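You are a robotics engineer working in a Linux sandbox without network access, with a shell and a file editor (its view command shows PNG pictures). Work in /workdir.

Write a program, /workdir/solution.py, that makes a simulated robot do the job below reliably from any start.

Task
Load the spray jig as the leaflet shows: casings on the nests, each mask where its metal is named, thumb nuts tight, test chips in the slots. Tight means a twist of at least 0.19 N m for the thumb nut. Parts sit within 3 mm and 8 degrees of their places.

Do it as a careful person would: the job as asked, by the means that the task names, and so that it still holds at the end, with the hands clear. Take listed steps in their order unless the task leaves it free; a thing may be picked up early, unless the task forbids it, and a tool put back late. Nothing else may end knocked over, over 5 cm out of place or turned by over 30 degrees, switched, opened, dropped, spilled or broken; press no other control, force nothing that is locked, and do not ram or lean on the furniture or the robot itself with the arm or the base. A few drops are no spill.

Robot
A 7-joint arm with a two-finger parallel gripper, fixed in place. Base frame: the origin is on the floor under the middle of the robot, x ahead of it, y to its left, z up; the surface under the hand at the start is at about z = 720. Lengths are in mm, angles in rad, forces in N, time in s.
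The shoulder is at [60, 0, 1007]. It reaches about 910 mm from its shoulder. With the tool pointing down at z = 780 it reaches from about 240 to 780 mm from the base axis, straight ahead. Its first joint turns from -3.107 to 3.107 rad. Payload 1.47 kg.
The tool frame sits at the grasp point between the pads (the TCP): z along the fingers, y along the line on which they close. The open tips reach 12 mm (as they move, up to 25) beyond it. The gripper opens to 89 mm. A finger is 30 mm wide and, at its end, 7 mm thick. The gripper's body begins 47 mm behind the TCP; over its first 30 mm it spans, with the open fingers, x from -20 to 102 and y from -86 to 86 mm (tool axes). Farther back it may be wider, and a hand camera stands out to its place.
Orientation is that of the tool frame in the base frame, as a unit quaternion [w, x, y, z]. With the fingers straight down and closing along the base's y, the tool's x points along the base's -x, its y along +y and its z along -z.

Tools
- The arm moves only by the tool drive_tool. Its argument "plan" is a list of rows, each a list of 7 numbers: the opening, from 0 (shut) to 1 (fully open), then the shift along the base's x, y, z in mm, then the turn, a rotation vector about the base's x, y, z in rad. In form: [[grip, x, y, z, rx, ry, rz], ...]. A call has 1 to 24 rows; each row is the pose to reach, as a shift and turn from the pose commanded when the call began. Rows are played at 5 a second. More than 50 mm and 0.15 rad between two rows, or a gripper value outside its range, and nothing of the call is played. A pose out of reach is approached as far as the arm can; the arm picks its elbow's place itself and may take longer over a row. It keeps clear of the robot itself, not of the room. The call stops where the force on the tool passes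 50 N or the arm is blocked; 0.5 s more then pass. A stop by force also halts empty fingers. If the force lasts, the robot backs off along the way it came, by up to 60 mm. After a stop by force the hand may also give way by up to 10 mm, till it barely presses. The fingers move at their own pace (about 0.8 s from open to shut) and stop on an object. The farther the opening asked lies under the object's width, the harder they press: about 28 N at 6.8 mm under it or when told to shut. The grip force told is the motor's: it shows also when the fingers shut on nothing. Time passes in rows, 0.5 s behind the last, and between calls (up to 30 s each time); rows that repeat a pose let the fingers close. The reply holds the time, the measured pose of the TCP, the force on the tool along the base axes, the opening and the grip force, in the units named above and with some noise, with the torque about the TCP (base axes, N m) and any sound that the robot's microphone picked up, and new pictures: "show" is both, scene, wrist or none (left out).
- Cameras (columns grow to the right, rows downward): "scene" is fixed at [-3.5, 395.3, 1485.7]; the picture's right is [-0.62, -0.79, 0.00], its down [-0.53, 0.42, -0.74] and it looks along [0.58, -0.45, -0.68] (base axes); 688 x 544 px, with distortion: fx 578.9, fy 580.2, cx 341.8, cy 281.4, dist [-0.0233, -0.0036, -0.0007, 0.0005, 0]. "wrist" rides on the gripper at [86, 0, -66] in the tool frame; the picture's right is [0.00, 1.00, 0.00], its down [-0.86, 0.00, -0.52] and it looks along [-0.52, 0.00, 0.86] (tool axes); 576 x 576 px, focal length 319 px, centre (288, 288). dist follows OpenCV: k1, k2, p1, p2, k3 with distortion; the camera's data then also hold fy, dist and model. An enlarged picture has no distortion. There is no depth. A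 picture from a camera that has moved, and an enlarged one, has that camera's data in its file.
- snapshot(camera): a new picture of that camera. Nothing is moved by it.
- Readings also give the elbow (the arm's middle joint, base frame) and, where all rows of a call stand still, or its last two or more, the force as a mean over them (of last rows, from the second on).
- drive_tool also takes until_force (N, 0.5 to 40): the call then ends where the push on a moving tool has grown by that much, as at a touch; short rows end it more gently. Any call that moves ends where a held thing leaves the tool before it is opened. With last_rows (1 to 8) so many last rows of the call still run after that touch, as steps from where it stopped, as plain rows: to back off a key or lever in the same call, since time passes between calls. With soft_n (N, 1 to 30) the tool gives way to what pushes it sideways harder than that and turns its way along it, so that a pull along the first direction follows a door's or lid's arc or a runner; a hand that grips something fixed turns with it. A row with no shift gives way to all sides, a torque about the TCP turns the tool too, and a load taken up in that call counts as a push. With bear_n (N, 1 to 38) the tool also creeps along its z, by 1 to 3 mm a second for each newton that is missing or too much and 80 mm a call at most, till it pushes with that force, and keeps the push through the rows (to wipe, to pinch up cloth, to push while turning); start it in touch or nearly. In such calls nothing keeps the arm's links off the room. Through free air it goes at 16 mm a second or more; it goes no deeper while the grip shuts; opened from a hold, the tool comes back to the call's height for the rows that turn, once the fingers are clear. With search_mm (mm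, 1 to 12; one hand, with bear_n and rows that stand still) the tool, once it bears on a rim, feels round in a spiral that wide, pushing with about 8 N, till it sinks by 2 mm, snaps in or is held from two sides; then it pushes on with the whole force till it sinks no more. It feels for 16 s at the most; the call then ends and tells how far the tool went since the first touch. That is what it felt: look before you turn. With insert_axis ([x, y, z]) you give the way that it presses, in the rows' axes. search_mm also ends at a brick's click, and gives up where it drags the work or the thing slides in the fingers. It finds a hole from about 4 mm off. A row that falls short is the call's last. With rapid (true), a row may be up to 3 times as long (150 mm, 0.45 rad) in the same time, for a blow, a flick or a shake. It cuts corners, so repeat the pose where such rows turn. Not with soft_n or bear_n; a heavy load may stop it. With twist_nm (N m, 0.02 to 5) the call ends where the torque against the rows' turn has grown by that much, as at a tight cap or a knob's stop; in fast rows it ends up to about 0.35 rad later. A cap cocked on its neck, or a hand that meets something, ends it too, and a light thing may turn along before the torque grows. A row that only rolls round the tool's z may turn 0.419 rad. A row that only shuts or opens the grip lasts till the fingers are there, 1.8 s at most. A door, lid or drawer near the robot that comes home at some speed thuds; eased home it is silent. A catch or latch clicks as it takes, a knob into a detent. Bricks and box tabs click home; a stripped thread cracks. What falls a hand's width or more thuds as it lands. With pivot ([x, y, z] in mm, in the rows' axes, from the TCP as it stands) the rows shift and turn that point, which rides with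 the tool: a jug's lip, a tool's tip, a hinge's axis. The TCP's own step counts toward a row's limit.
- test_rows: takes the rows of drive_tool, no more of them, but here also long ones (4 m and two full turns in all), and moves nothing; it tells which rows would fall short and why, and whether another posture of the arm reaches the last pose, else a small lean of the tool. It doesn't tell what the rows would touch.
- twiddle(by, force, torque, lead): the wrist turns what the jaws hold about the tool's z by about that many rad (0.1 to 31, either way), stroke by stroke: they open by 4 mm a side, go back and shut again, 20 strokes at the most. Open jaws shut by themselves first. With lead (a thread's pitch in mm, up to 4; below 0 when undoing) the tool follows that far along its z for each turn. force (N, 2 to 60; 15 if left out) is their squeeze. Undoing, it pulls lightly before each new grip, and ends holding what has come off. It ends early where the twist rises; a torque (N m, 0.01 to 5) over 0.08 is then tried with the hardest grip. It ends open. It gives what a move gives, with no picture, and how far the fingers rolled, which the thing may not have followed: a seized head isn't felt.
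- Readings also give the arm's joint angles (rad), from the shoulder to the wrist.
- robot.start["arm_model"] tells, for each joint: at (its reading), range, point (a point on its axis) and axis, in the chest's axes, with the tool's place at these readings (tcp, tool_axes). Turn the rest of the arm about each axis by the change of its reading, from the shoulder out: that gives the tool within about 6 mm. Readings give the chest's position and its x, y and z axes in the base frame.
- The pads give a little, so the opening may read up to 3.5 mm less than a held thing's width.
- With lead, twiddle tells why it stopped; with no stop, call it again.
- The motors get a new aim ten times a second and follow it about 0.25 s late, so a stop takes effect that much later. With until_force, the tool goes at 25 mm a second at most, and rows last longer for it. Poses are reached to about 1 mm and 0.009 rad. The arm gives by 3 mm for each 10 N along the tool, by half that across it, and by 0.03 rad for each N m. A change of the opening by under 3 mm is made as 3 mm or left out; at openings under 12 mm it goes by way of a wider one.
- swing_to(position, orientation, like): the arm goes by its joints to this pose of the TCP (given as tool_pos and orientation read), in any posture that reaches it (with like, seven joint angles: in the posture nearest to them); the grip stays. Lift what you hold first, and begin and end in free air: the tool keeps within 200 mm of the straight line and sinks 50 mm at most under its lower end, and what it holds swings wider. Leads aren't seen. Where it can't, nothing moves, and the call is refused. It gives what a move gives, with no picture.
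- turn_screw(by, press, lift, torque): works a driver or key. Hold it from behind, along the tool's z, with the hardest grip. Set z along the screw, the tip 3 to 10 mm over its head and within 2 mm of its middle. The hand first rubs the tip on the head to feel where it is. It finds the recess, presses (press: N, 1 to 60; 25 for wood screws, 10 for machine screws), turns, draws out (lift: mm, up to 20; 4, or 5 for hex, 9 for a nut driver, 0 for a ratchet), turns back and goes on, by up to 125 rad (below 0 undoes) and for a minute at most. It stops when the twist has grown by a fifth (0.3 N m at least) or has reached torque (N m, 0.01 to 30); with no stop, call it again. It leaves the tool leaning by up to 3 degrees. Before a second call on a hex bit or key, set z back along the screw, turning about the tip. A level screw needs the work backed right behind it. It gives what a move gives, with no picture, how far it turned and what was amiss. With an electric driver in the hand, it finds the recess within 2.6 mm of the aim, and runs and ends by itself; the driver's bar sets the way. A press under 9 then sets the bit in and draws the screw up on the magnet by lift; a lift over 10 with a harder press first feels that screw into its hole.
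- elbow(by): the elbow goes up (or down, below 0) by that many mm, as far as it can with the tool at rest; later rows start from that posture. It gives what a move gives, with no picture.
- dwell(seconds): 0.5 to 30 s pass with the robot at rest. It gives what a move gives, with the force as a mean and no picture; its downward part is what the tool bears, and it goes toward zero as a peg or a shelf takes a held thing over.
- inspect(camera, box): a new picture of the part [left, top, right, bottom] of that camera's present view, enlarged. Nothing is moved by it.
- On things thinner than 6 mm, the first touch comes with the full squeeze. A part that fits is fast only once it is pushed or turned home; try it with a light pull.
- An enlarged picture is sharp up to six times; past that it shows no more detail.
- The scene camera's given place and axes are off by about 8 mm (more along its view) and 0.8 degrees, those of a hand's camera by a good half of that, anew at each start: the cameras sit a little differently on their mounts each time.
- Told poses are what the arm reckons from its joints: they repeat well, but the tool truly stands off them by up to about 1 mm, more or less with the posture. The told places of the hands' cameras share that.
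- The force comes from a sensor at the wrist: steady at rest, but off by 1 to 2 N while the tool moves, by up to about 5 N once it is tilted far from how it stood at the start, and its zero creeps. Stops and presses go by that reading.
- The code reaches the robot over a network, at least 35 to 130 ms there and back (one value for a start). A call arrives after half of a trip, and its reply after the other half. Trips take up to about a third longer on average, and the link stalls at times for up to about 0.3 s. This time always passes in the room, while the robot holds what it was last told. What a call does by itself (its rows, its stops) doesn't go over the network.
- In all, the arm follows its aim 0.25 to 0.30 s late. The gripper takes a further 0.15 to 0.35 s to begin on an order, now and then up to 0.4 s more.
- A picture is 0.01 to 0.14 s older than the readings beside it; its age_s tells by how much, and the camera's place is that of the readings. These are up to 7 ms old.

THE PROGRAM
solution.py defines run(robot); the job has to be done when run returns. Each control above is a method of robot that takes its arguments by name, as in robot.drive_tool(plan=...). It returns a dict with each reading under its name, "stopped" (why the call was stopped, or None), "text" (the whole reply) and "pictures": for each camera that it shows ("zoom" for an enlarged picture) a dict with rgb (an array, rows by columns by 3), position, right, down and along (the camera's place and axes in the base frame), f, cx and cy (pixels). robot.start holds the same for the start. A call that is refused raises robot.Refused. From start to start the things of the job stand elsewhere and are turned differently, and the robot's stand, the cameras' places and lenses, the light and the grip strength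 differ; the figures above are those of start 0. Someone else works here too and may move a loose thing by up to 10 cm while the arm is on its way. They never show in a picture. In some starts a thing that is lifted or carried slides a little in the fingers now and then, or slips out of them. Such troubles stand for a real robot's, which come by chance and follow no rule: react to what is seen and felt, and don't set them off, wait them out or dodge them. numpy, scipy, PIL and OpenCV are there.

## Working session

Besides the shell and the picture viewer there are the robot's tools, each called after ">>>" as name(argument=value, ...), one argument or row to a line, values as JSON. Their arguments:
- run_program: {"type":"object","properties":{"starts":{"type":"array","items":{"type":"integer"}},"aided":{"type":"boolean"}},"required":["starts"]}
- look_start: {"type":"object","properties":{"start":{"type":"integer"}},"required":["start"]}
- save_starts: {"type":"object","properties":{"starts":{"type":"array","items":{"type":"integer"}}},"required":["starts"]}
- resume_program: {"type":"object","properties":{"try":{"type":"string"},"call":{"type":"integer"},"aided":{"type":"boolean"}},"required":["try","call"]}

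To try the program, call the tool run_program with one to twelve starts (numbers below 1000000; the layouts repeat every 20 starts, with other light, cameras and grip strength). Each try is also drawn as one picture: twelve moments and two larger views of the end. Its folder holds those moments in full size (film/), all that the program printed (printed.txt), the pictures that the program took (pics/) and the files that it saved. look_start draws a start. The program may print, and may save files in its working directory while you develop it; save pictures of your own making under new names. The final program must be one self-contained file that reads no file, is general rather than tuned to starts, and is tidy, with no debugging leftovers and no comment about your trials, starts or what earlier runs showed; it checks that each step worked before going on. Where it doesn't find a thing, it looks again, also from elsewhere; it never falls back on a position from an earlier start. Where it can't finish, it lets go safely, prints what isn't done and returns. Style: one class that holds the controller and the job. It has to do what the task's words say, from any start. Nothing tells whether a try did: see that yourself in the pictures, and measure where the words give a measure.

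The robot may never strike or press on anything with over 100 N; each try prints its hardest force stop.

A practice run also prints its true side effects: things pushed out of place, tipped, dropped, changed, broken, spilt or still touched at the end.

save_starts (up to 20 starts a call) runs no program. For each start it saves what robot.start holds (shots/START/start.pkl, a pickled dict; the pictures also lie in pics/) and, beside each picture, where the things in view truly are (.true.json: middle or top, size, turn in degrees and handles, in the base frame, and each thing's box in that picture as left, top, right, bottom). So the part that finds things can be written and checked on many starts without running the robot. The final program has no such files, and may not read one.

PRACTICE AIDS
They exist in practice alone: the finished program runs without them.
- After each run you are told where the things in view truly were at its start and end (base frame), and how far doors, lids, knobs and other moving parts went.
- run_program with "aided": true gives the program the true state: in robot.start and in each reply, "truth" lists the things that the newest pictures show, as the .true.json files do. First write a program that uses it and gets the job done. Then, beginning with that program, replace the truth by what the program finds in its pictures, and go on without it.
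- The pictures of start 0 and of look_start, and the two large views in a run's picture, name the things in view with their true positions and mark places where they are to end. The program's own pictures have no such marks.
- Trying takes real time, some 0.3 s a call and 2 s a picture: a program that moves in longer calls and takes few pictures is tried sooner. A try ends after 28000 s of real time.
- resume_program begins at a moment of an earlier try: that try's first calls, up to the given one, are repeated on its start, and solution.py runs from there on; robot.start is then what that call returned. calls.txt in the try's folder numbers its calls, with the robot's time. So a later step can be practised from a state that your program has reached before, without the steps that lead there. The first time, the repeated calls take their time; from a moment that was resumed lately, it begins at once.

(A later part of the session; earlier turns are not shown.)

```bash
cd /workdir && sed -n 1,480p work/ctl.py
```

```text
# ---------------------------------------------------------------- the robot at work

FULL_OPENING = 89.0
ROOM_TO_GRIP = 10.0      # how much wider than a part the jaws open
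WRIST_BACK = 247.0       # from the TCP to the middle of the wrist
WRIST_REACH = 700.0      # from the shoulder to the wrist
MAT_THICKNESS = 8.0
CELL = 2.0               # of the height map
FINAL_TWISTS = (0.34, 0.32, 0.3)     # N m, well over the 0.19 asked for; the lower ones for a weak grip
NUT_WIDTH = 26.0
THREAD_RUN = 6.0         # from where a nut catches down to the mask
MOST_MISHAPS = 25
# Where a part is tried in turn, ahead of and beside the place that the camera gives.
SEARCH_PATTERN = ((0, 0), (1, 0), (-1, 0), (0, 1), (0, -1), (2, 0), (-2, 0), (3, 0), (-3, 0), (0, 0))


def heading_of(tool):
    """The level direction in which the hand's camera stands out."""
    return np.arctan2(tool[..., 0, 1], -tool[..., 1, 1])


def hand_pose(position, heading, lean):
    """Fingers down, then leaning so that the camera's side rises."""
    out = np.array([np.cos(heading), np.sin(heading), 0])
    return frame(position, np.cross(out, Z), np.sin(lean) * out - np.cos(lean) * Z)


def solids_of(thing):
    return [apply(thing.pose, solid) for solid in thing.kind.solids]


def pose_of(seat):
    return seat.base.pose @ seat.offset if seat.base else seat.offset


def make_seat(kind, base, offset, depth=0.0):
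    """A place for a part, on the jig or the holder, or (with no base) on the mat. The part is
    guided over the last depth mm of its way down."""
    return SimpleNamespace(kind=kind, base=base, offset=offset, depth=depth, done=False)


class JigLoader:
    """Finds the jig and the parts, and moves the parts onto it one by one.

    A step that goes wrong raises RuntimeError; the job then takes stock and tries again.
    """

    def __init__(self, robot):
        self.robot = robot
        self.reading = robot.start
        self.aim = self.tool
        self.opening = FULL_OPENING
        self.shoulder = np.array(robot.start["chest position"]) + 60 * X
        self.mount = inv(self.tool) @ self.told_camera(robot.start["pictures"]["wrist"])
        self.level = 720.0 + MAT_THICKNESS
        self.mat = None
        self.jig = self.holder = None
        self.seats, self.holder_seats, self.parts = [], [], []
        self.held = None
        self.astray = None
        self.mishaps = 0
        self.random = np.random.default_rng(0)

    # ------------------------------------------------------------ the job

    def run(self):
        try:
            self.find_mat()
            self.find_jig()
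            self.take_stock()
            self.work()
        except Exception as trouble:
            print("Giving up:", trouble)
        self.finish()

    def work(self):
        """Fill the seats stage by stage; check the jig after each stage and after each mishap."""
        checked = STAGES[0]
        while True:
            try:
                if self.astray:
                    self.recover()
                stage = next((stage for stage in STAGES if self.open_seats(stage)), "done")
                if stage != checked:
                    self.check_jig()
                    checked = stage
                if stage == "done":
                    return
                self.do_step(self.open_seats(stage))
            except (RuntimeError, self.robot.Refused) as trouble:
                print("Trying again:", trouble)
                self.mishaps += 1
                if self.mishaps > MOST_MISHAPS:
                    raise
                self.astray, checked = self.astray or SimpleNamespace(kind=None), None

    def open_seats(self, stage):
        return [seat for seat in self.seats if seat.kind.name.endswith(stage) and not seat.done]

    def do_step(self, seats):
        for seat in seats:
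            if self.part_on(seat):
                self.screw_down(self.part_on(seat))
                return
        loose = [part for part in self.parts
                 if any(seat.kind is part.kind for seat in seats) and not self.is_loaded(part)]
        if not loose:
            raise RuntimeError(f"no {seats[0].kind.name} is in sight")
        part = min(loose, key=lambda part: norm(part.pose[:2, 3] - self.jig.pose[:2, 3])
                   + self.random.uniform(0, 5 * self.mishaps))
        plan = self.plan(part, [seat for seat in seats if seat.kind is part.kind])
        self.pick(part, plan)
        self.put(plan.seat, plan.turn)

    def is_loaded(self, part):
        return part.seat is not None and part.seat.base is self.jig

    def part_on(self, seat):
        return next((part for part in self.parts if part.seat is seat), None)

    def check_jig(self):
        """See from above that every part on the jig that is not covered still sits in its place."""
        view = self.look_at(self.jig.pose[:3, 3], 250, lean=0.45)
        self.follow(self.jig, view)
        loaded = [part for part in self.parts if self.is_loaded(part)]
        for part in loaded:
            gaps = [(other.pose - part.pose)[:3, 3] for other in loaded if other.kind is not part.kind]
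            covered_up = any(norm(gap[:2]) < 35 and (gap[2] > 9 or part.kind is CASING) for gap in gaps)
            if not covered_up and not self.sits(part, view):
                self.lose(part, f"a {part.kind.name} is off its place")

    def lose(self, part, reason):
        """Forget a part, note where to look for it, and break off the present step."""
        if part.seat:
            part.seat.done = False
        self.parts = [other for other in self.parts if other is not part]
        self.astray = part
        raise RuntimeError(reason)

    def recover(self):
        self.free_hand()
        lost, self.astray = self.astray, None
        if not (lost.kind and self.search_near(lost.kind, lost.pose[:3, 3], 55)):
            self.take_stock()

    def free_hand(self):
        """Set down whatever is held, and get the open hand up and clear."""
        if self.held:
            self.set_aside()
        self.jaws(min(max(self.opening, self.reading["opening"] + 6), FULL_OPENING))
        self.move(nudged(self.aim, max(0, self.level + 95 - self.aim[2, 3]) * Z), 20)

    def finish(self):
        try:
            self.free_hand()
            if self.jig:
                self.travel(self.viewpoint(self.jig.pose[:3, 3], 330))
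        except (RuntimeError, self.robot.Refused) as trouble:
            print("The hand could not be cleared:", trouble)
        missing = [seat.kind.name for seat in self.seats if not seat.done]
        if missing or not self.seats:
            print("Not done:", ", ".join(missing) or "anything")
        else:
            print("The jig is loaded.")

    # ------------------------------------------------------------ moving

    @property
    def tool(self):
        w, x, y, z = self.reading["orientation"]
        return pose(self.reading["tool_pos"], Rotation.from_quat([x, y, z, w]).as_rotvec())

    def drive(self, poses, **options):
        """Play the poses as rows. Tells whether the tool got to the last of them."""
        for first in range(0, len(poses), 20):
            batch = poses[first:first + 20]
            rows = [[self.opening / FULL_OPENING, *(goal - self.aim)[:3, 3].tolist(),
                     *turn_of(goal @ inv(self.aim)).tolist()] for goal in batch]
            self.reading = self.robot.drive_tool(plan=rows, **options)
            miss, twist = (self.tool - batch[-1])[:3, 3], turn_of(self.tool @ inv(batch[-1]))
            arrived = not self.reading["stopped"] and norm(miss) < 5 and norm(twist) < 0.05
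            steered = arrived and "bear_n" not in options
            self.aim = nudged(batch[-1], 0.25 * miss, 0.25 * twist) if steered else self.tool
            self.check_held()
            if not arrived:
                return False
        return True

    def check_held(self):
        if self.held and self.reading["opening"] < self.held.width - 5.5:
            part, inside, self.held = self.held.part, self.held.inside, None
            part.pose = self.tool @ inside
            self.lose(part, f"the {part.kind.name} slipped out of the fingers")

    def blend(self, start, goal):
        """The poses on the way to goal, by share; the wrist turns the way it has room for."""
        swing = wrapped(self.bearing(goal) - self.bearing(start))
        spin = wrapped(heading_of(goal) - heading_of(start))
        roll = self.reading["joint angles"][6] + wrapped(
            self.bearing(start) - self.bearing(self.aim) - heading_of(start) + heading_of(self.aim))
        if abs(spin) > 0.3:
            spin = min((spin + extra for extra in (0, 2 * np.pi, -2 * np.pi)),
                       key=lambda spin: abs(roll + swing - spin))
        tilt = turn_of(pose(turn=-spin * Z) @ goal @ inv(start))
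        shift = (goal - start)[:3, 3]

        def at(share):
            return nudged(nudged(start, share * shift, share * tilt), turn=share * spin * Z)

        return at, abs(spin) + norm(tilt)

    def bearing(self, tool):
        wrist = tool[..., :3, 3] - WRIST_BACK * tool[..., :3, 2]
        return np.arctan2(wrist[..., 1], wrist[..., 0] - self.shoulder[0])

    def rows_to(self, goal, step):
        at, turn = self.blend(self.aim, goal)
        count = int(max(norm((goal - self.aim)[:3, 3]) / step, turn / 0.135)) + 1
        return [at((row + 1) / count) for row in range(count)]

    def move(self, goal, step=40):
        if not self.drive(self.rows_to(goal, step) + [goal]):
            raise RuntimeError(self.reading["stopped"] or "the arm fell short of a pose")

    def feel_to(self, goal, step=2.0, force=4):
        """Move slowly till something is touched. Tells how far from the goal the tool ended."""
        self.drive(self.rows_to(goal, step), until_force=force)
        return norm((self.tool - goal)[:3, 3])

    def jaws(self, opening):
        self.opening = float(opening)
        self.drive([self.aim] * 2)

    def strain(self, tools):
        """How awkward tool poses are for the arm; infinite where it cannot take them."""
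        wrist = tools[..., :3, 3] - WRIST_BACK * tools[..., :3, 2]
        stretch = norm(wrist - self.shoulder, axis=-1)
        tilt = np.arccos(np.clip(-tools[..., 2, 2], -1, 1))
        roll = np.abs(wrapped(heading_of(tools) - self.bearing(tools)))
        cost = tilt * (1 + tilt) + 4 * np.abs(tools[..., 2, 1]) + 0.15 * roll ** 2
        cost += np.maximum(stretch - WRIST_REACH + 15, 0) / 50
        return np.where((stretch < WRIST_REACH) & (stretch > 280) & (roll < 2.6) & (tilt < 1.3), cost, np.inf)

    def height_map(self, margin, but=None):
        """A function that gives the top of whatever stands within margin of points."""
        corner = self.mat.min(axis=0)[:2] - 300
        top = np.full(((self.mat.max(axis=0)[:2] + 300 - corner) / CELL).astype(int)[::-1],
                      self.level - MAT_THICKNESS, np.float32)
        things = [thing for thing in (self.jig, self.holder, *self.parts) if thing and thing is not but]
        bodies = [apply(thing.pose, body) for thing in things
                  for body in thing.kind.solids + [loop for loop, _ in thing.kind.marks]]
        for body in [self.mat * (1, 1, 0) + self.level * Z] + sorted(bodies, key=lambda body: body[:, 2].max()):
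            cells = ((body[:, :2] - corner) / CELL).round().astype(np.int32)
            cv2.fillConvexPoly(top, cv2.convexHull(cells), max(float(body[:, 2].max()), self.level))
        # The leaflet leans away behind the mat.
        behind = corner[0] + CELL * np.arange(top.shape[1]) - self.mat[:, 0].max() - 15
        top = np.maximum(top, self.level + np.minimum(2.5 * behind, 160).astype(np.float32))
        size = 2 * round(margin / CELL) + 1
        top = cv2.dilate(top, cv2.getStructuringElement(cv2.MORPH_ELLIPSE, (size, size)))

        def height(points):
            cells = np.clip(((points[..., :2] - corner) / CELL + 0.5).astype(int), 0, np.array(top.shape[::-1]) - 1)
            return top[cells[..., 1], cells[..., 0]]

        return height

    def lowest(self, tool, cloud, height):
        """The least height of the TCP at which the cloud, given in the tool's axes, is clear."""
        points = apply(tool, cloud)
        return tool[2, 3] + (height(points) - points[:, 2]).max()

    def travel(self, goal):
        """Take the empty hand to a pose, well over everything on the way."""
        rows = self.rows_to(goal, 40)
        height, cloud = self.height_map(12), hand_points(self.opening)
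        safe = max(self.lowest(row, cloud, height) for row in [self.aim] + rows) + 25
        for end in (self.aim, goal):
            if end[2, 3] < safe - 1:
                self.move(nudged(end, (safe - end[2, 3]) * Z))
        self.move(goal)

    def carry(self, goal):
        """Take the held part to just over the goal, round tall things rather than over them."""
        height = self.height_map(6, but=self.held.part)
        points = self.held.part.kind.points
        cloud = np.vstack([hand_points(self.held.width),
                           apply(self.held.inside, lattice(points.min(axis=0), points.max(axis=0), 9))])
        start = self.aim
        at, _ = self.blend(start, goal)

        def leg(first, last):
            count = int(max(norm((last - first)[:2, 3]) / 9, 10 * norm(turn_of(last @ inv(first))))) + 2
            way, _ = self.blend(first, last)
            tools = [way(share) for share in np.linspace(0, 1, count)]
            z = max(self.lowest(tool, cloud, height) for tool in tools) + 10
            reachable = all(norm(nudged(tool, (z - tool[2, 3]) * Z)[:3] @ (0, 0, -WRIST_BACK, 1) - self.shoulder)
                            < WRIST_REACH + 3 for tool in tools[1:-1])
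            drop = z + apply(last, cloud)[:, 2].min() - last[2, 3] - self.level
            cost = (norm((last - first)[:2, 3]) + 15) * (1 + (drop / 15) ** 2) + 1e6 * (not reachable)
            return SimpleNamespace(end=last, z=z, cost=cost)

        def detours(middle, share):
            return [nudged(at(share), (middle - at(share))[:3, 3] + offset)
                    for radius in (55, 90, 130) for offset in arc((0, 0), radius, 0, 0, 315, 8)]

        routes = [[leg(start, goal)]]
        exits = sorted((leg(start, via) for via in detours(start, 0.1)), key=lambda way: way.cost)[:6]
        for last in sorted((SimpleNamespace(via=via, way=leg(via, goal)) for via in detours(goal, 1)),
                           key=lambda entry: entry.way.cost)[:6]:
            routes.append([leg(start, last.via), last.way])
            routes += [[first, leg(first.end, last.via), last.way] for first in exits]
        for way in min(routes, key=lambda route: sum(way.cost for way in route)):
            for end, step in ((self.aim, 12), (way.end, 28)):
                self.move(nudged(end, (way.z - end[2, 3]) * Z), step)
        self.move(nudged(goal, (self.lowest(goal, cloud, height) + 8 - goal[2, 3]) * Z), 12)

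    # ------------------------------------------------------------ looking

    @staticmethod
    def told_camera(picture):
        return frame(picture["position"], np.array(picture["down"]), np.array(picture["along"]))

    def look(self, box=None):
        """A picture from the hand, or an enlarged part of it; the hand itself is blanked out."""
        if box is None:
            picture = self.robot.snapshot(camera="wrist")["pictures"]["wrist"]
        else:
            picture = self.robot.inspect(camera="wrist", box=box)["pictures"]["zoom"]
        view = make_view(picture, self.tool @ self.mount)
        view.tool = self.tool
        hand = hand_solids(self.reading["opening"] - 2)
        return without(view, [apply(self.tool, solid) for solid in hand])

    def viewpoint(self, point, distance, heading=0.0, lean=0.3):
        """The tool's pose for looking at a point, or the nearest to it within reach."""
        tool = hand_pose((0, 0, 0), heading, lean)
        gaze = (tool @ self.mount)[:3, :3] @ unit(np.array([0, -0.24, 1]))
        tool[:3, 3] = point - distance * gaze - (tool @ self.mount)[:3, 3]
        tool[2, 3] = max(tool[2, 3], self.level + 100)
        while norm(tool[:3] @ (0, 0, -WRIST_BACK, 1) - self.shoulder) > WRIST_REACH - 10:
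            tool[:3, 3] += 5 * unit(self.shoulder - tool[:3, 3]) * (1, 1, 0)
        return tool

    def look_at(self, point, distance, heading=0.0, lean=0.3):
        self.travel(self.viewpoint(point, distance, heading, lean))
        return self.look()

    def mat_in(self, views):
        """The corners of the rectangle round the mat's green in these views."""
        points = []
        for view in views:
            green = cv2.morphologyEx(greens(view) * view.clear, cv2.MORPH_OPEN, np.ones((5, 5), np.uint8))
            count, labels, stats, _ = cv2.connectedComponentsWithStats(green)
            areas = stats[:, cv2.CC_STAT_AREA] * (np.arange(count) > 0)
            rows, columns = np.nonzero((areas > max(0.15 * areas.max(), 500))[labels])
            points.append(onto_level(view, np.column_stack([columns, rows]), self.level))
        points = np.vstack(points)[:, :2].astype(np.float32)
        points = points[norm(points, axis=1) < 1100]
        if len(points) < 500:
            return None
        return np.column_stack([cv2.boxPoints(cv2.minAreaRect(points)), np.full(4, self.level)])

    def find_mat(self):
        picture = self.robot.start["pictures"]["scene"]
        self.mat = self.mat_in([make_view(picture, self.told_camera(picture))])
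        if self.mat is None:
            # Take what lies within reach ahead, and let the hand's camera go over it.
            self.mat = rectangle((self.shoulder[0] + 520, 0), 200, 430, self.level)
        self.jaws(FULL_OPENING)
        self.move(self.viewpoint(self.mat.mean(axis=0), 330))

    def overview(self, shift=(0, 0, 0), lean=0.3):
        """Pictures from high over the mat, from one end of it to the other."""
        length = max((self.mat[1] - self.mat[0], self.mat[2] - self.mat[1]), key=norm)
        spots = [self.mat.mean(axis=0) + share * length + shift for share in (-0.29, 0, 0.29)]
        if norm(spots[0] - self.aim[:3, 3]) > norm(spots[-1] - self.aim[:3, 3]):
            spots.reverse()
        if self.opening < FULL_OPENING:
            self.jaws(FULL_OPENING)
        return [self.look_at(spot, 330, lean=lean) for spot in spots]

    def find_jig(self):
        """Find the jig, and use it to measure how the hand's camera truly sits on its mount."""
        for shift in (0 * X, -70 * X, 40 * X):
            views = self.overview(shift)
            best = SimpleNamespace(score=0)
            for view, rise in product(views, (-20, 0, 20)):
                spot = onto_level(view, view.centre * (1, 0.76), self.level + rise)[0]
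                _, guess = scan(view, JIG, [pose(spot, yaw * Z) for yaw in np.arange(0, np.pi, 0.06)], 150)[0]
                for turn in spins(2):
                    found, score = refine([view], JIG, guess @ turn, (10, 10, 15, 0.01, 0.01, 0.05), 6)
                    if score > best.score:
                        best = SimpleNamespace(score=score, pose=frame(found[:3, 3], found[:3, 1], Z), view=view)
            if best.score > 0.7 and self.calibrate(best.pose, best.view):
                for view in views:
                    view.camera = view.tool @ self.mount
                self.mat = self.mat_in(views)
                return
        raise RuntimeError("the jig was not found")

    def calibrate(self, jig, first_view):
        views = [first_view] + [self.look_at(jig[:3, 3], 215, heading, lean)
                                for heading, lean in ((-1.4, 0), (0, 0.55), (0, -0.2), (1.4, 0))]
        mount = self.mount

        def placing(index, values):
            camera = views[index].tool @ mount @ pose(values[4:7], values[7:])
            return inv(camera) @ nudged(jig, values[:3], values[3] * Z)

        for reach in (14, 6, 2):
            values, score = adjust(views, JIG, placing, (10, 10, 15, 0.03, 6, 6, 6, 0.012, 0.012, 0.012), reach)
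            jig, mount = nudged(jig, values[:3], values[3] * Z), mount @ pose(values[4:7], values[7:])
        if score < 0.75:
            return False
        self.mount, self.level = mount, jig[2, 3]
        self.jig = SimpleNamespace(kind=JIG, pose=jig)
        first_view.camera = first_view.tool @ mount
        self.lay_out_seats(first_view)
        return True

    def lay_out_seats(self, view):
        """Each station's label has the colour of the metal that it names."""
        labels = [colour_of(view, [apply(self.jig.pose, rectangle((LABEL_X, y), 5, 24, 10.2))]) for y in STATIONS]
        masks = min(permutations(MASKS), key=lambda order: sum(
            norm(label[1:] - mask.colour[1:3]) for label, mask in zip(labels, order)))
        for y, mask in zip(STATIONS, masks):
            self.seats += [make_seat(CASING, self.jig, turn @ pose((28, y * turn[1, 1], 22)), 10.5) for turn in spins(2)]
            self.seats += [make_seat(mask, self.jig, pose((0, y, 21)), 19),
                           make_seat(NUT, self.jig, pose((0, y, 46)), 1.5)]
        self.seats += [make_seat(CHIP, self.jig, pose((0, y, 32)), 13.7) for y in SLOTS]

    def follow(self, base, view):
        """Bring the pose of the jig or the holder, and of what sits on it, up to date."""
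        view = without(view, [solid for part in self.parts for solid in solids_of(part)])
        found, score = refine([view], base.kind, base.pose, (1.5, 1.5, 0.3, 0, 0, 0.008), 2.5)
        if score < 0.45:
            return False
        for part in self.parts:
            if part.seat and part.seat.base is base:
                part.pose = found @ inv(base.pose) @ part.pose
        base.pose = found
        return True

    def candidates(self, view, kind, guesses, spacing=50):
        """Spots in the view where the thing's colour and outline show: (score, pose), best first."""
        alike = cv2.blur((colour_gap(colours(view), kind.colour) < 2) * view.clear.astype(np.float32), (13, 13))
        alike = cv2.dilate(alike, np.ones((spacing, spacing), np.uint8))
        found = []
        for spot in lattice(self.mat.min(axis=0) - (100, 75, 0), self.mat.max(axis=0) + (25, 75, 0), spacing):
            if sample(alike, project(view, spot)[None, None], cv2.BORDER_CONSTANT)[0, 0] > 0.4:
                score, guess = scan(view, kind, [nudged(guess, spot) for guess in guesses], 0.58 * spacing)[0]
                if score > 0.45 and colour_gap(colour_of(view, [apply(guess, kind.points)]), kind.colour) < 2.6:
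                    found.append((score, guess))
        return sorted(found, key=lambda entry: -entry[0])

    def is_new(self, kind, found):
        """Whether a thing could stand so without being inside one that is known."""
        cores = [apply(inv(found), thing.pose[:3, 3]) for thing in (self.holder, *self.parts) if thing]
        return all(np.any(np.abs(core) > kind.points.max(axis=0) + 2) for core in cores)

    def find_upright(self, views, kind, count):
        """Poses of up to count things of a kind that stand upright beside the jig."""
        guesses = [resting(kind, -Z, yaw, 0 * Z) for yaw in yaws(kind)]
        entries = [(score, guess, view) for view in views for score, guess in self.candidates(view, kind, guesses)]
        jig, poses = self.jig.kind.points, []
        for score, guess, view in sorted(entries, key=lambda entry: -entry[0]):
            at = apply(inv(self.jig.pose), guess[:3, 3])
            on_jig = np.all((at > jig.min(axis=0))[:2] & (at < jig.max(axis=0))[:2])
            if len(poses) == count or score < 0.68 or on_jig or not self.is_new(kind, guess):
                continue
            if all(norm((guess - other)[:3, 3]) > 22 for other in poses):
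                found, score = refine([view], kind, guess, (5, 5, 0, 0, 0, 0.15), 4)
                if score > 0.7:
                    poses.append(found)
        return poses

    def lacking(self, kind):
        return sum(seat.kind is kind for seat in self.seats) - sum(part.kind is kind for part in self.parts)
```

```bash
cd /workdir && sed -n 481,960p work/ctl.py
```

```text
    def take_stock(self):
        """Find anew every part that is not on the jig; look from elsewhere while any is lacking."""
        self.parts = [part for part in self.parts if self.is_loaded(part) or part.inspected]
        for shift, lean in ((0 * X, 0.3), (-110 * X, 0.3), (50 * X, 0.55)):
            views = self.overview(shift, lean)
            self.find_jig_again(views[1])
            self.find_holder(views)
            for kind in (*MASKS, CASING, NUT):
                if self.lacking(kind):
                    for found in self.find_upright(views, kind, self.lacking(kind)):
                        self.add_part(kind, found)
            for kind in (*MASKS, CASING, NUT, CHIP):
                if self.lacking(kind):
                    self.search_odd(views, kind)
            if not any(self.lacking(seat.kind) for seat in self.seats):
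                return

    def find_jig_again(self, view):
        """Catch up with a jig that has been pushed farther than following it allows for."""
        view = without(view, [solid for part in self.parts for solid in solids_of(part)])
        spread = (5, 5, 0, 0, 0, 0.05)
        before = refine([view], JIG, self.jig.pose, spread, 4)
        _, guess = scan(view, JIG, [nudged(self.jig.pose, turn=yaw * Z) for yaw in np.arange(-0.9, 0.9, 0.05)], 110)[0]
        found, score = max(before, refine([view], JIG, guess, spread, 6), key=lambda entry: entry[1])
        if score > 0.5:
            for part in self.parts:
                if self.is_loaded(part):
                    part.pose = found @ inv(self.jig.pose) @ part.pose
            self.jig.pose = found

    def find_holder(self, views):
        """Find the chips' holder, and see which of its slots have a chip."""
        if not self.holder:
            for found in self.find_upright(views, HOLDER, 1):
                self.holder = SimpleNamespace(kind=HOLDER, pose=found)
                self.holder_seats = [make_seat(CHIP, self.holder, pose((x, 0, 14)), 15) for x in (-25, 25)]
        empty = [seat for seat in self.holder_seats if not self.part_on(seat)]
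        if empty and self.lacking(CHIP):
            view = self.look_at(self.holder.pose[:3, 3], 190, lean=-0.15)
            self.follow(self.holder, view)
            for seat in empty:
                found, score = refine([view], CHIP_HEAD, pose_of(seat), (1, 1, 0, 0, 0, 0.03), 2)
                if score > 0.62 and self.lacking(CHIP):
                    self.add_part(CHIP, found, seat)

    def add_part(self, kind, found, seat=None, inspected=False):
        self.parts.append(SimpleNamespace(kind=kind, pose=found, seat=seat, inspected=inspected))

    def search_odd(self, views, kind):
        """Look for parts that lie askew, upside down or on top of something."""
        guesses = all_ways(kind, 5 * Z)[::5]
        entries = [entry for view in views for entry in self.candidates(
            without(view, [solid for part in self.parts if part.kind is kind for solid in solids_of(part)]),
            kind, guesses, 70)]
        tried = []
        for _, guess in sorted(entries, key=lambda entry: -entry[0]):
            spot = guess[:3, 3]
            if self.lacking(kind) and len(tried) < 4 and self.is_new(kind, guess) and all(
                    norm(spot - other) > 35 for other in tried):
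                tried.append(spot)
                self.search_near(kind, spot, 30)

    def search_near(self, kind, spot, reach):
        """Look at a spot from three sides for a part that lies any way. Tells if it was found."""
        spot = np.array([spot[0], spot[1], self.level + 10])
        if self.opening < FULL_OPENING:
            self.jaws(FULL_OPENING)
        ahead = np.arctan2(spot[1], spot[0])
        views = [self.look_at(spot, 190, ahead + heading, lean)
                 for heading, lean in ((-1.1, 0), (1.1, 0), (0, 0.45))]
        self.follow(self.jig, views[-1])
        for seat in self.seats + self.holder_seats:
            if seat.kind is kind and not self.part_on(seat) and norm(pose_of(seat)[:2, 3] - spot[:2]) < reach:
                start = nudged(pose_of(seat), -THREAD_RUN / 2 * (kind is NUT) * Z)
                found, score = refine(views, CHIP_HEAD if kind is CHIP else kind, start,
                                      (3, 3, 3, 0.1, 0.1, 0.1), 4)
                if score > 0.7 and self.is_seated(kind, found, seat):
                    self.add_part(kind, found, seat)
                    seat.done = kind is not NUT
                    return True
        found = self.identify(views, kind, spot, reach)
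        if found is not None:
            self.add_part(kind, self.laid_to_rest(views, kind, found), inspected=True)
        return found is not None

    def laid_to_rest(self, views, kind, found):
        """The pose made level, if the part lies just about level on what is under it."""
        down = max((*kind.rests, Z, -Z), key=lambda down: -found[2, :3] @ down)
        level = nudged(found, turn=np.cross(found[:3, :3] @ down, -Z))
        points = apply(level, kind.points)
        gap = points[:, 2].min() - self.height_map(0)(level[:3, 3])
        if -found[2, :3] @ down < np.cos(0.25) or abs(gap) > 3.5:
            return found
        level, score = refine(views, kind, nudged(level, -gap * Z), (3, 3, 0, 0, 0, 0.1), 2)
        return level if score > refine(views, kind, found, (1, 1, 0, 0, 0, 0.01), 1)[1] - 0.12 else found

    def identify(self, views, kind, spot, reach):
        """The pose of a part near the spot that all the views bear out, or None."""
        guesses, fits = all_ways(kind, spot), []
        known = [solid for part in self.parts if part.kind is kind for solid in solids_of(part)]
        for view in views:
            eye = view.camera[:3, 3]
            for _, guess in scan(without(view, known), kind, guesses, reach)[:8]:
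                ray = (guess[:3, 3] - eye) / (guess[2, 3] - eye[2])
                slid = [nudged(guess, ray * (z - guess[2, 3])) for z in self.level + np.arange(-6, 56, 5)]
                found = max(slid, key=lambda trial: sum(
                    scan(other, kind, [trial], 3)[0][0] for other in views if other is not view))
                for span in (6, 2.5):
                    found, score = refine(views, kind, found, (5, 5, 5, 0.3, 0.3, 0.3), span)
                colour = np.median([colour_of(other, [apply(found, kind.points)]) for other in views], axis=0)
                if self.is_new(kind, found) and colour_gap(colour, kind.colour) < 3:
                    fits.append((score, found))
        score, found = max(fits, key=lambda entry: entry[0], default=(0, None))
        return found if score > 0.62 else None

    def is_seated(self, kind, found, seat):
        wanted = pose_of(seat)
        if kind is NUT:
            # A nut may be anywhere along its thread.
            wanted = nudged(wanted, np.clip(found[2, 3] - wanted[2, 3], -THREAD_RUN, 0) * Z)
        distance, turn = misfit(kind, found, wanted)
        return distance < 2.5 and turn < 0.11

    def sits(self, part, view):
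        """Whether the view shows the part in its seat."""
        kind = CHIP_HEAD if part.kind is CHIP else part.kind
        above = [solid for other in self.parts if other is not part and other.pose[2, 3] > part.pose[2, 3] + 5
                 for solid in solids_of(other)]
        found, score = refine([without(view, above)], kind, part.pose, (2, 2, 0.7, 0.04, 0.04, 0.1), 3)
        return score > 0.55 and self.is_seated(part.kind, found, part.seat)

    def see_in_hand(self):
        """Measure how the held part lies in the fingers. Tells whether that succeeded."""
        held = self.held
        kind, expected = held.part.kind, self.tool @ held.inside
        wrist = self.robot.start["pictures"]["wrist"]
        uv = project(make_view(wrist, self.tool @ self.mount), apply(expected, kind.points))
        half = int(min(np.ptp(uv, axis=0).max() / 2 + 30, 280))
        middle = np.clip((uv.min(axis=0) + uv.max(axis=0)) / 2, half, wrist["rgb"].shape[0] - half).astype(int)
        view = self.look([int(edge) for edge in (*(middle - half), *(middle + half))])
        across, along = self.tool[:3, 1], self.tool[:3, 2]
        guesses = [nudged(expected, slide * along, turn * across)
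                   for slide in (0, 4, 8, -4) for turn in np.arange(-0.75, 0.8, 0.15)]
        starts = [expected] + [guess for _, guess in scan(view, kind, guesses, 9, along)[:4]]
        # Flat edges lie flush with the pads; other parts may rock a little.
        spread = np.array([2, 1, 2, 0, 0.08, 0] if kind is CHIP else [2, 1, 2, 0.03, 0.08, 0.05])
        axes = frame(apply(expected, held.centre), across, across * across[2] - Z)
        fits = [refine([view], kind, start, spread, 2, axes) for start in starts]
        best = int(np.argmax([score + 0.05 * (index == 0) for index, (_, score) in enumerate(fits)]))
        found, score = fits[best]
        # A small part's size tells little of its distance, so a small level shift is not believed.
        shift = apply(inv(axes) @ found, held.centre)[0]
        if (kind is NUT or kind is CHIP) and abs(shift) < 2.5:
            ray = found[:3, 3] - view.camera[:3, 3]
            start = nudged(found, -shift * ray / (ray @ axes[:3, 0]))
            axes[:3, 3] = apply(start, held.centre)
            found, _ = refine([view], kind, start, spread * (0, 1, 1, 1, 1, 1), 1.5, axes)
        if score > 0.5:
            held.inside = inv(self.tool) @ found
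        held.part.pose = self.tool @ held.inside
        return score > 0.5

    # ------------------------------------------------------------ planning

    def free_spots(self, part, count=3):
        """Spots on the mat with room for the part and the hand, nearest to the part first."""
        height = self.height_map(part.kind.radius + 30, but=part)
        spots = lattice(self.mat.min(axis=0) + (35, 35, 0), self.mat.max(axis=0) - (35, 35, 0), 12)
        stretch = np.maximum(norm(spots[:, :2] - self.shoulder[:2], axis=1) - WRIST_REACH + 80, 0)
        cost = norm(spots - part.pose[:3, 3], axis=1) + 10 * stretch + 100 * (height(spots) - self.level)
        chosen = []
        for spot in spots[np.argsort(cost)]:
            if len(chosen) < count and all(norm(spot - other) > 60 for other in chosen):
                chosen.append(spot * (1, 1, 0) + self.level * Z)
        return chosen

    def stopovers(self, part):
        """Places where a part may be set down to be gripped anew, each with its cost."""
        kind = part.kind
        found = [(seat, turn, 6.0) for seat in self.holder_seats
                 if kind is CHIP and not self.part_on(seat) for turn in kind.turns]
        for rank, spot in enumerate(self.free_spots(part)):
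            found += [(make_seat(kind, None, resting(kind, down, yaw, spot)), np.eye(4),
                       10 + 0.3 * rank + 8 * (down[2] > -0.5))
                      for down in kind.rests for yaw in np.arange(12) * np.pi / 6]
        return found

    def plan(self, part, seats):
        """The easiest grip on a part that also serves for putting it on a seat, or on the way to one."""
        holds = []
        for hold, side in product(part.kind.grips, (1, -1)):
            across = side * part.pose[:3, :3] @ hold.axis
            if abs(across[2]) < 0.7:
                plumb = frame(apply(part.pose, hold.centre), across, across * across[2] - Z)
                holds += [(hold, plumb @ pose(turn=lean * Y)) for lean in np.arange(-0.64, 1.3, 0.08)]
        goals = [(seat, turn, -norm(pose_of(seat)[:2, 3]) / 500) for seat in seats for turn in part.kind.turns]
        height = self.height_map(2, but=part)
        for goals in (goals, self.stopovers(part)):
            plan = holds and self.best_plan(part, holds, goals, height)
            if plan:
                return plan
        self.push_clear(part)
        self.lose(part, f"the {part.kind.name} had to be pushed clear to be gripped")

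    def best_plan(self, part, holds, goals, height):
        picks = np.array([tool for _, tool in holds])
        puts = np.array([pose_of(seat) @ turn @ inv(part.pose) for seat, turn, _ in goals])[None] @ picks[:, None]
        costs = self.strain(picks)[:, None] + self.strain(puts) + [cost for _, _, cost in goals]
        costs += 0.05 * np.abs(wrapped(heading_of(puts) - heading_of(picks)[:, None]))
        costs += self.random.uniform(0, 0.02 * self.mishaps, costs.shape)
        screwed = part.kind is NUT and goals[0][0].base is self.jig
        if screwed:
            costs[puts[..., 2, 2] > -np.cos(0.045)] = np.inf
        best = None
        for index in np.argsort(costs, axis=None)[:1500]:
            pick, goal = np.unravel_index(index, costs.shape)
            if costs[pick, goal] >= (best.cost if best else np.inf):
                break
            hold, (seat, turn, _) = holds[pick][0], goals[goal]
            offset, cost = self.best_bite(part, hold, picks[pick], puts[pick, goal], height, screwed)
            cost += costs[pick, goal] + self.strain(picks[pick] @ offset) + self.strain(puts[pick, goal] @ offset)
            cost -= self.strain(picks[pick]) + self.strain(puts[pick, goal])
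            if cost < (best.cost if best else np.inf):
                best = SimpleNamespace(cost=cost, width=hold.width, centre=hold.centre, seat=seat, turn=turn,
                                       inside=inv(picks[pick] @ offset) @ part.pose)
        return best

    def is_thin(self, part):
        return np.ptp(apply(part.pose, part.kind.points)[:, 2]) < 7

    def best_bite(self, part, hold, pick, put, height, centred):
        """Where on the pads to take the part so that the hand is clear at both ends of the move."""
        tip = reach_of_tips(hold.width)
        side = 0 if centred else 12
        offsets = lattice((-side, 0, -tip - 4), (side, 0, -tip + 12), 1)
        offsets = offsets[offsets[:, 0] % 3 == 0]
        wall = apply(inv(pick) @ part.pose, hold.wall) - offsets[:, None]
        bitten = hold.length * ((np.abs(wall[..., 0]) < 15) & (wall[..., 2] < tip)).mean(axis=1)
        costs = 0.25 * np.maximum(10 - bitten, 0) + 0.03 * (hold.length - bitten) + 0.03 * np.abs(offsets[:, 0])
        costs += 0.004 * offsets[:, 2] + 0.1
        cloud = np.vstack([hand_points(hold.width), hand_points(hold.width + ROOM_TO_GRIP)])
        usable = np.flatnonzero(bitten > 2.5)
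        gap = 0.0 if self.is_thin(part) or CHIP is part.kind else 1.7
        for tool in (pick, put):
            points = apply(tool, cloud)
            points = points[points[:, 2] < height(points).max() + 45] + offsets[usable, None] @ tool[:3, :3].T
            usable = usable[(points[..., 2] - height(points)).min(axis=1, initial=99) > gap]
        if not len(usable):
            return np.eye(4), np.inf
        best = usable[costs[usable].argmin()]
        return pose(offsets[best]), costs[best]

    # ------------------------------------------------------------ picking and putting

    def pick(self, part, plan):
        tool = part.pose @ inv(plan.inside)
        back = unit(Z - tool[:3, 1] * tool[2, 1])
        self.opening = plan.width + ROOM_TO_GRIP
        self.travel(nudged(tool, 42 * back))
        self.see_again(part, self.look())
        tool = part.pose @ inv(plan.inside)
        self.move(nudged(tool, 30 * back))
        self.feel_to(nudged(tool, 5 * back), 5)
        beyond = 2.5 if self.is_thin(part) else 0
        if self.feel_to(nudged(tool, -beyond * back)) > beyond + 2.5:
            self.lose(part, f"the fingers met something beside the {part.kind.name}")
        self.jaws(plan.width - 9)
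        if abs(self.reading["opening"] - plan.width + 0.5) > 3:
            self.jaws(plan.width + ROOM_TO_GRIP)
            self.lose(part, f"the fingers did not close on the {part.kind.name}")
        inside = inv(self.tool) @ part.pose
        inside[1, 3] = plan.inside[1, 3]
        self.held = SimpleNamespace(part=part, width=plan.width, centre=plan.centre, inside=inside)
        part.seat = None
        if part.kind is NUT and min(part.pose[2, 2], -tool[2, 2]) > 0.99:
            self.grip_narrowest(plan.width)
        if self.feel_to(nudged(self.aim, 8 * Z), force=9) > 5 and self.reading["stopped"]:
            self.held = None
            self.lose(part, f"the {part.kind.name} is stuck")

    def grip_narrowest(self, width):
        """A knurl is not quite round, and sits steadiest in the jaws where it is narrowest."""
        height, cloud = self.height_map(2, but=self.held.part), hand_points(width + ROOM_TO_GRIP)
        for _ in range(2):
            turned = nudged(self.aim, turn=0.26 * Z)
            if self.reading["opening"] < width - 1.4 or self.lowest(turned, cloud, height) > turned[2, 3]:
                return
            self.jaws(width + ROOM_TO_GRIP)
            self.move(turned)
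            self.jaws(width - 9)

    def push_clear(self, part):
        """With the shut fingers, push a part that cannot be gripped along the freest way."""
        height, cloud = self.height_map(1, but=part), hand_points(0)
        centre, points = part.pose[:3, 3], apply(part.pose, part.kind.points)
        core = centre + (points - centre) * (0.7, 0.7, 1)
        crowded = self.height_map(part.kind.radius + 15, but=part)
        options = []
        for angle, turn in product(heading_of(self.jig.pose) + np.arange(16) * np.pi / 8, range(4)):
            way = np.array([np.cos(angle), np.sin(angle), 0])
            behind = ((centre - points) @ way).max() + (7 if turn % 2 else 15) + 5
            steps = np.arange(20, 130, 5)
            length = steps[np.argmin(crowded(centre + steps[:, None] * way) + steps / 20)]
            tool = hand_pose(centre - behind * way, angle + turn * np.pi / 2, 0)
            z = max(self.lowest(nudged(tool, step * way), cloud, height) for step in range(0, length + 6, 5))
            tool[2, 3] = max(z + 1.5, points[:, 2].min() + 1 + reach_of_tips(0))
            bite = points[:, 2].max() - tool[2, 3] + reach_of_tips(0)
            snag = max((height(core + step * way) - points[:, 2].min()).max() for step in range(10, length, 5))
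            cost = self.strain(tool) + self.strain(nudged(tool, length * way)) + length / 100
            cost += max(snag, 0) / 2 + max(6 - bite, 0) + (crowded(centre + length * way) - self.level) / 10
            options.append((cost + self.random.uniform(0, 0.1 * self.mishaps), tool, (length + 5) * way))
        cost, tool, shift = min(options, key=lambda option: option[0])
        if np.isfinite(cost):
            self.opening = 0.0
            self.travel(nudged(tool, 40 * Z))
            self.feel_to(tool, 4)
            start = self.tool
            self.feel_to(nudged(self.aim, shift), 4)
            part.pose = nudged(part.pose, (self.tool - start)[:3, 3])
            self.move(nudged(self.aim, -3 * unit(shift)))

    def see_again(self, part, view):
        """Measure a part from close by, and notice if it or one beside it has been moved."""
        kind = CHIP_HEAD if part.seat and part.kind is CHIP else part.kind
        guesses = [nudged(part.pose, turn=yaw * Z) for yaw in (0, -0.12, 0.12)]
        _, guess = scan(view, kind, guesses, 4)[0]
        fits = [refine([view], kind, start, (3, 3, 0, 0, 0, 0.1), 2) for start in (part.pose, guess)]
        found, score = max(fits, key=lambda entry: entry[1])
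        if score < (0.5 if part.inspected or part.seat else 0.75):
            self.lose(part, f"the {part.kind.name} is not as it was")
        part.pose = found
        for other in self.parts:
            inside = sample(view.clear, project(view, apply(other.pose, other.kind.points))[None], cv2.BORDER_CONSTANT)
            if not other.seat and other is not part and inside.all() and scan(view, other.kind, [other.pose], 4)[0][0] < 0.3:
                self.lose(other, f"a {other.kind.name} has been moved")

    def put(self, seat, turn):
        """Carry the held part to a seat, lower it in by feel, let go and see that it sits."""
        held, part = self.held, self.held.part
        self.carry(pose_of(seat) @ turn @ inv(held.inside))
        hover = self.aim
        for offset in SEARCH_PATTERN:
            seen = self.see_in_hand()
            if seat.base:
                self.follow(seat.base, self.look())
            tool = pose_of(seat) @ turn @ inv(held.inside)
            tool = nudged(tool, apply(pose(turn=heading_of(tool) * Z), (*offset, 0)))
            if seat.base and not (seen and self.can_seat(seat, tool)):
                raise RuntimeError(f"the {part.kind.name} has shifted in the fingers")
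            self.move(nudged(tool, max(hover[2, 3] - tool[2, 3], seat.depth + 6) * Z), 12)
            if self.lower_in(seat, tool) or not seat.base:
                break
            self.move(nudged(self.aim, (hover[2, 3] - self.aim[2, 3]) * Z), 8)
        else:
            raise RuntimeError(f"the {part.kind.name} does not go into its place")
        part.pose, part.seat, part.inspected = pose_of(seat) @ turn, seat if seat.base else None, False
        self.held = None
        if part.kind is NUT and part.seat:
            self.screw_down(part)
            return
        self.let_go(held.width)
        if not part.seat:
            self.lose(part, f"the {part.kind.name} was set down to be gripped anew")
        if not self.sits(part, self.look()):
            self.lose(part, f"the {part.kind.name} does not sit right")
        seat.done = True

    def can_seat(self, seat, tool):
        """Whether the hand fits in, with the part as it now lies in the fingers."""
        held = self.held
        lowest = self.lowest(tool, hand_points(held.width + ROOM_TO_GRIP), self.height_map(0, but=held.part))
        return np.isfinite(self.strain(tool)) and lowest < tool[2, 3] + 0.25 * seat.depth

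    def lower_in(self, seat, tool):
        """Lower the held part by feel. Tells whether it went all the way into its seat."""
        home = tool[2, 3] + max(0.25 * seat.depth, 2.5)
        self.feel_to(nudged(tool, (seat.depth + 3) * Z), 5)
        self.feel_to(nudged(tool, -2.5 * Z), 0.7 if seat.kind is NUT else 1.5)
        if home < self.tool[2, 3] < tool[2, 3] + seat.depth - 1.5:
            self.drive([self.aim] * 8, soft_n=1, bear_n=8)
        if self.tool[2, 3] > home:
            return False
        return seat.kind is not NUT or not seat.base or self.catch_thread(pose_of(seat))

    def let_go(self, width):
        self.jaws(width + ROOM_TO_GRIP)
        self.move(nudged(self.aim, 45 * unit(Z - self.aim[:3, 1] * self.aim[2, 1])), 15)

    def set_aside(self):
        """Set the held part down on a free spot, as nearly upright as the hand can manage."""
        held, part = self.held, self.held.part
        part.pose = self.tool @ held.inside
        height, cloud = self.height_map(2, but=part), hand_points(held.width + ROOM_TO_GRIP)
        options = [(0.0, nudged(self.tool, (self.free_spots(part, 1)[0] - part.pose[:3, 3]) * (1, 1, 0)), 30.0)]
        for seat, turn, cost in self.stopovers(part):
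            tool = pose_of(seat) @ turn @ inv(held.inside)
            if not seat.base and np.isfinite(self.strain(tool)):
                options.append((self.lowest(tool, cloud, height) - tool[2, 3], tool, cost))
        _, tool, _ = min(options, key=lambda option: max(option[0], 0) + self.strain(option[1]) + option[2])
        self.carry(tool)
        self.feel_to(nudged(self.aim, -25 * Z))
        part.pose = self.tool @ held.inside
        self.parts = [other for other in self.parts if other is not part]
        self.held, self.astray = None, part
        self.let_go(held.width)

    # ------------------------------------------------------------ the thumb nuts

    def catch_thread(self, stud):
        """Press the nut on its stud and start it. A light pull tells whether it has caught."""
        self.drive([self.aim] * 5, soft_n=1, bear_n=4)
        self.drive([stud @ pose(turn=-angle * Z) @ inv(stud) @ self.aim for angle in np.arange(1, 9) / 10],
                   soft_n=1, bear_n=4)
        caught = self.feel_to(nudged(self.aim, 5 * Z), 0.6, force=8) > 3
        if not caught:
            self.move(stud @ pose(turn=0.8 * Z) @ inv(stud) @ self.aim)
        return caught

    def screw_down(self, part):
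        """Run a nut down its stud and tighten it."""
        height = pose_of(part.seat)[2, 3] - THREAD_RUN + reach_of_tips(NUT_WIDTH)
        tool = hand_pose((*part.pose[:2, 3], height), self.bearing(part.pose), 0)
        self.jaws(NUT_WIDTH + ROOM_TO_GRIP)
        if norm((self.tool - tool)[:2, 3]) > 15 or self.tool[2, 3] > height + 20:
            self.travel(nudged(tool, 30 * Z))
            self.feel_to(tool, 4)
            if self.reading["stopped"]:
                self.lose(part, "the fingers met something beside the thumb nut")
        twists = list(FINAL_TWISTS)
        for _ in range(4 + len(twists)):
            self.move(hand_pose(tool[:3, 3], heading_of(self.aim), 0), 5)
            self.reading = self.robot.twiddle(by=25, torque=0.15, lead=1.0)
            self.aim, self.opening = self.tool, self.reading["opening"]
            if self.opening < NUT_WIDTH - 5 or not twists:
                break
            if self.reading["stopped"]:
                self.move(nudged(tool, (self.aim - tool)[:3, 3] * (1, 1, 0)), 5)
                if self.tighten(twists.pop(0)):
                    self.let_go(NUT_WIDTH)
                    part.pose = nudged(pose_of(part.seat), -THREAD_RUN * Z)
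                    part.seat.done = self.sits(part, self.look())
                    break
        if not part.seat.done:
            self.lose(part, "the thumb nut did not screw down")

    def tighten(self, twist):
        """Turn the nut on slowly with the hardest grip. Tells whether it resisted with this
        twist twice, each time from a fresh grip."""
        for _ in range(2):
            self.jaws(0)
            gripped = abs(self.reading["opening"] - NUT_WIDTH) < 4
            if gripped:
                self.drive([nudged(self.aim, turn=-0.04 * row * Z) for row in range(1, 21)], twist_nm=twist)
            resisted = gripped and "torque" in (self.reading["stopped"] or "")
            self.jaws(NUT_WIDTH + ROOM_TO_GRIP)
            if not resisted:
                return False
        return True


def run(robot):
    JigLoader(robot).run()
```

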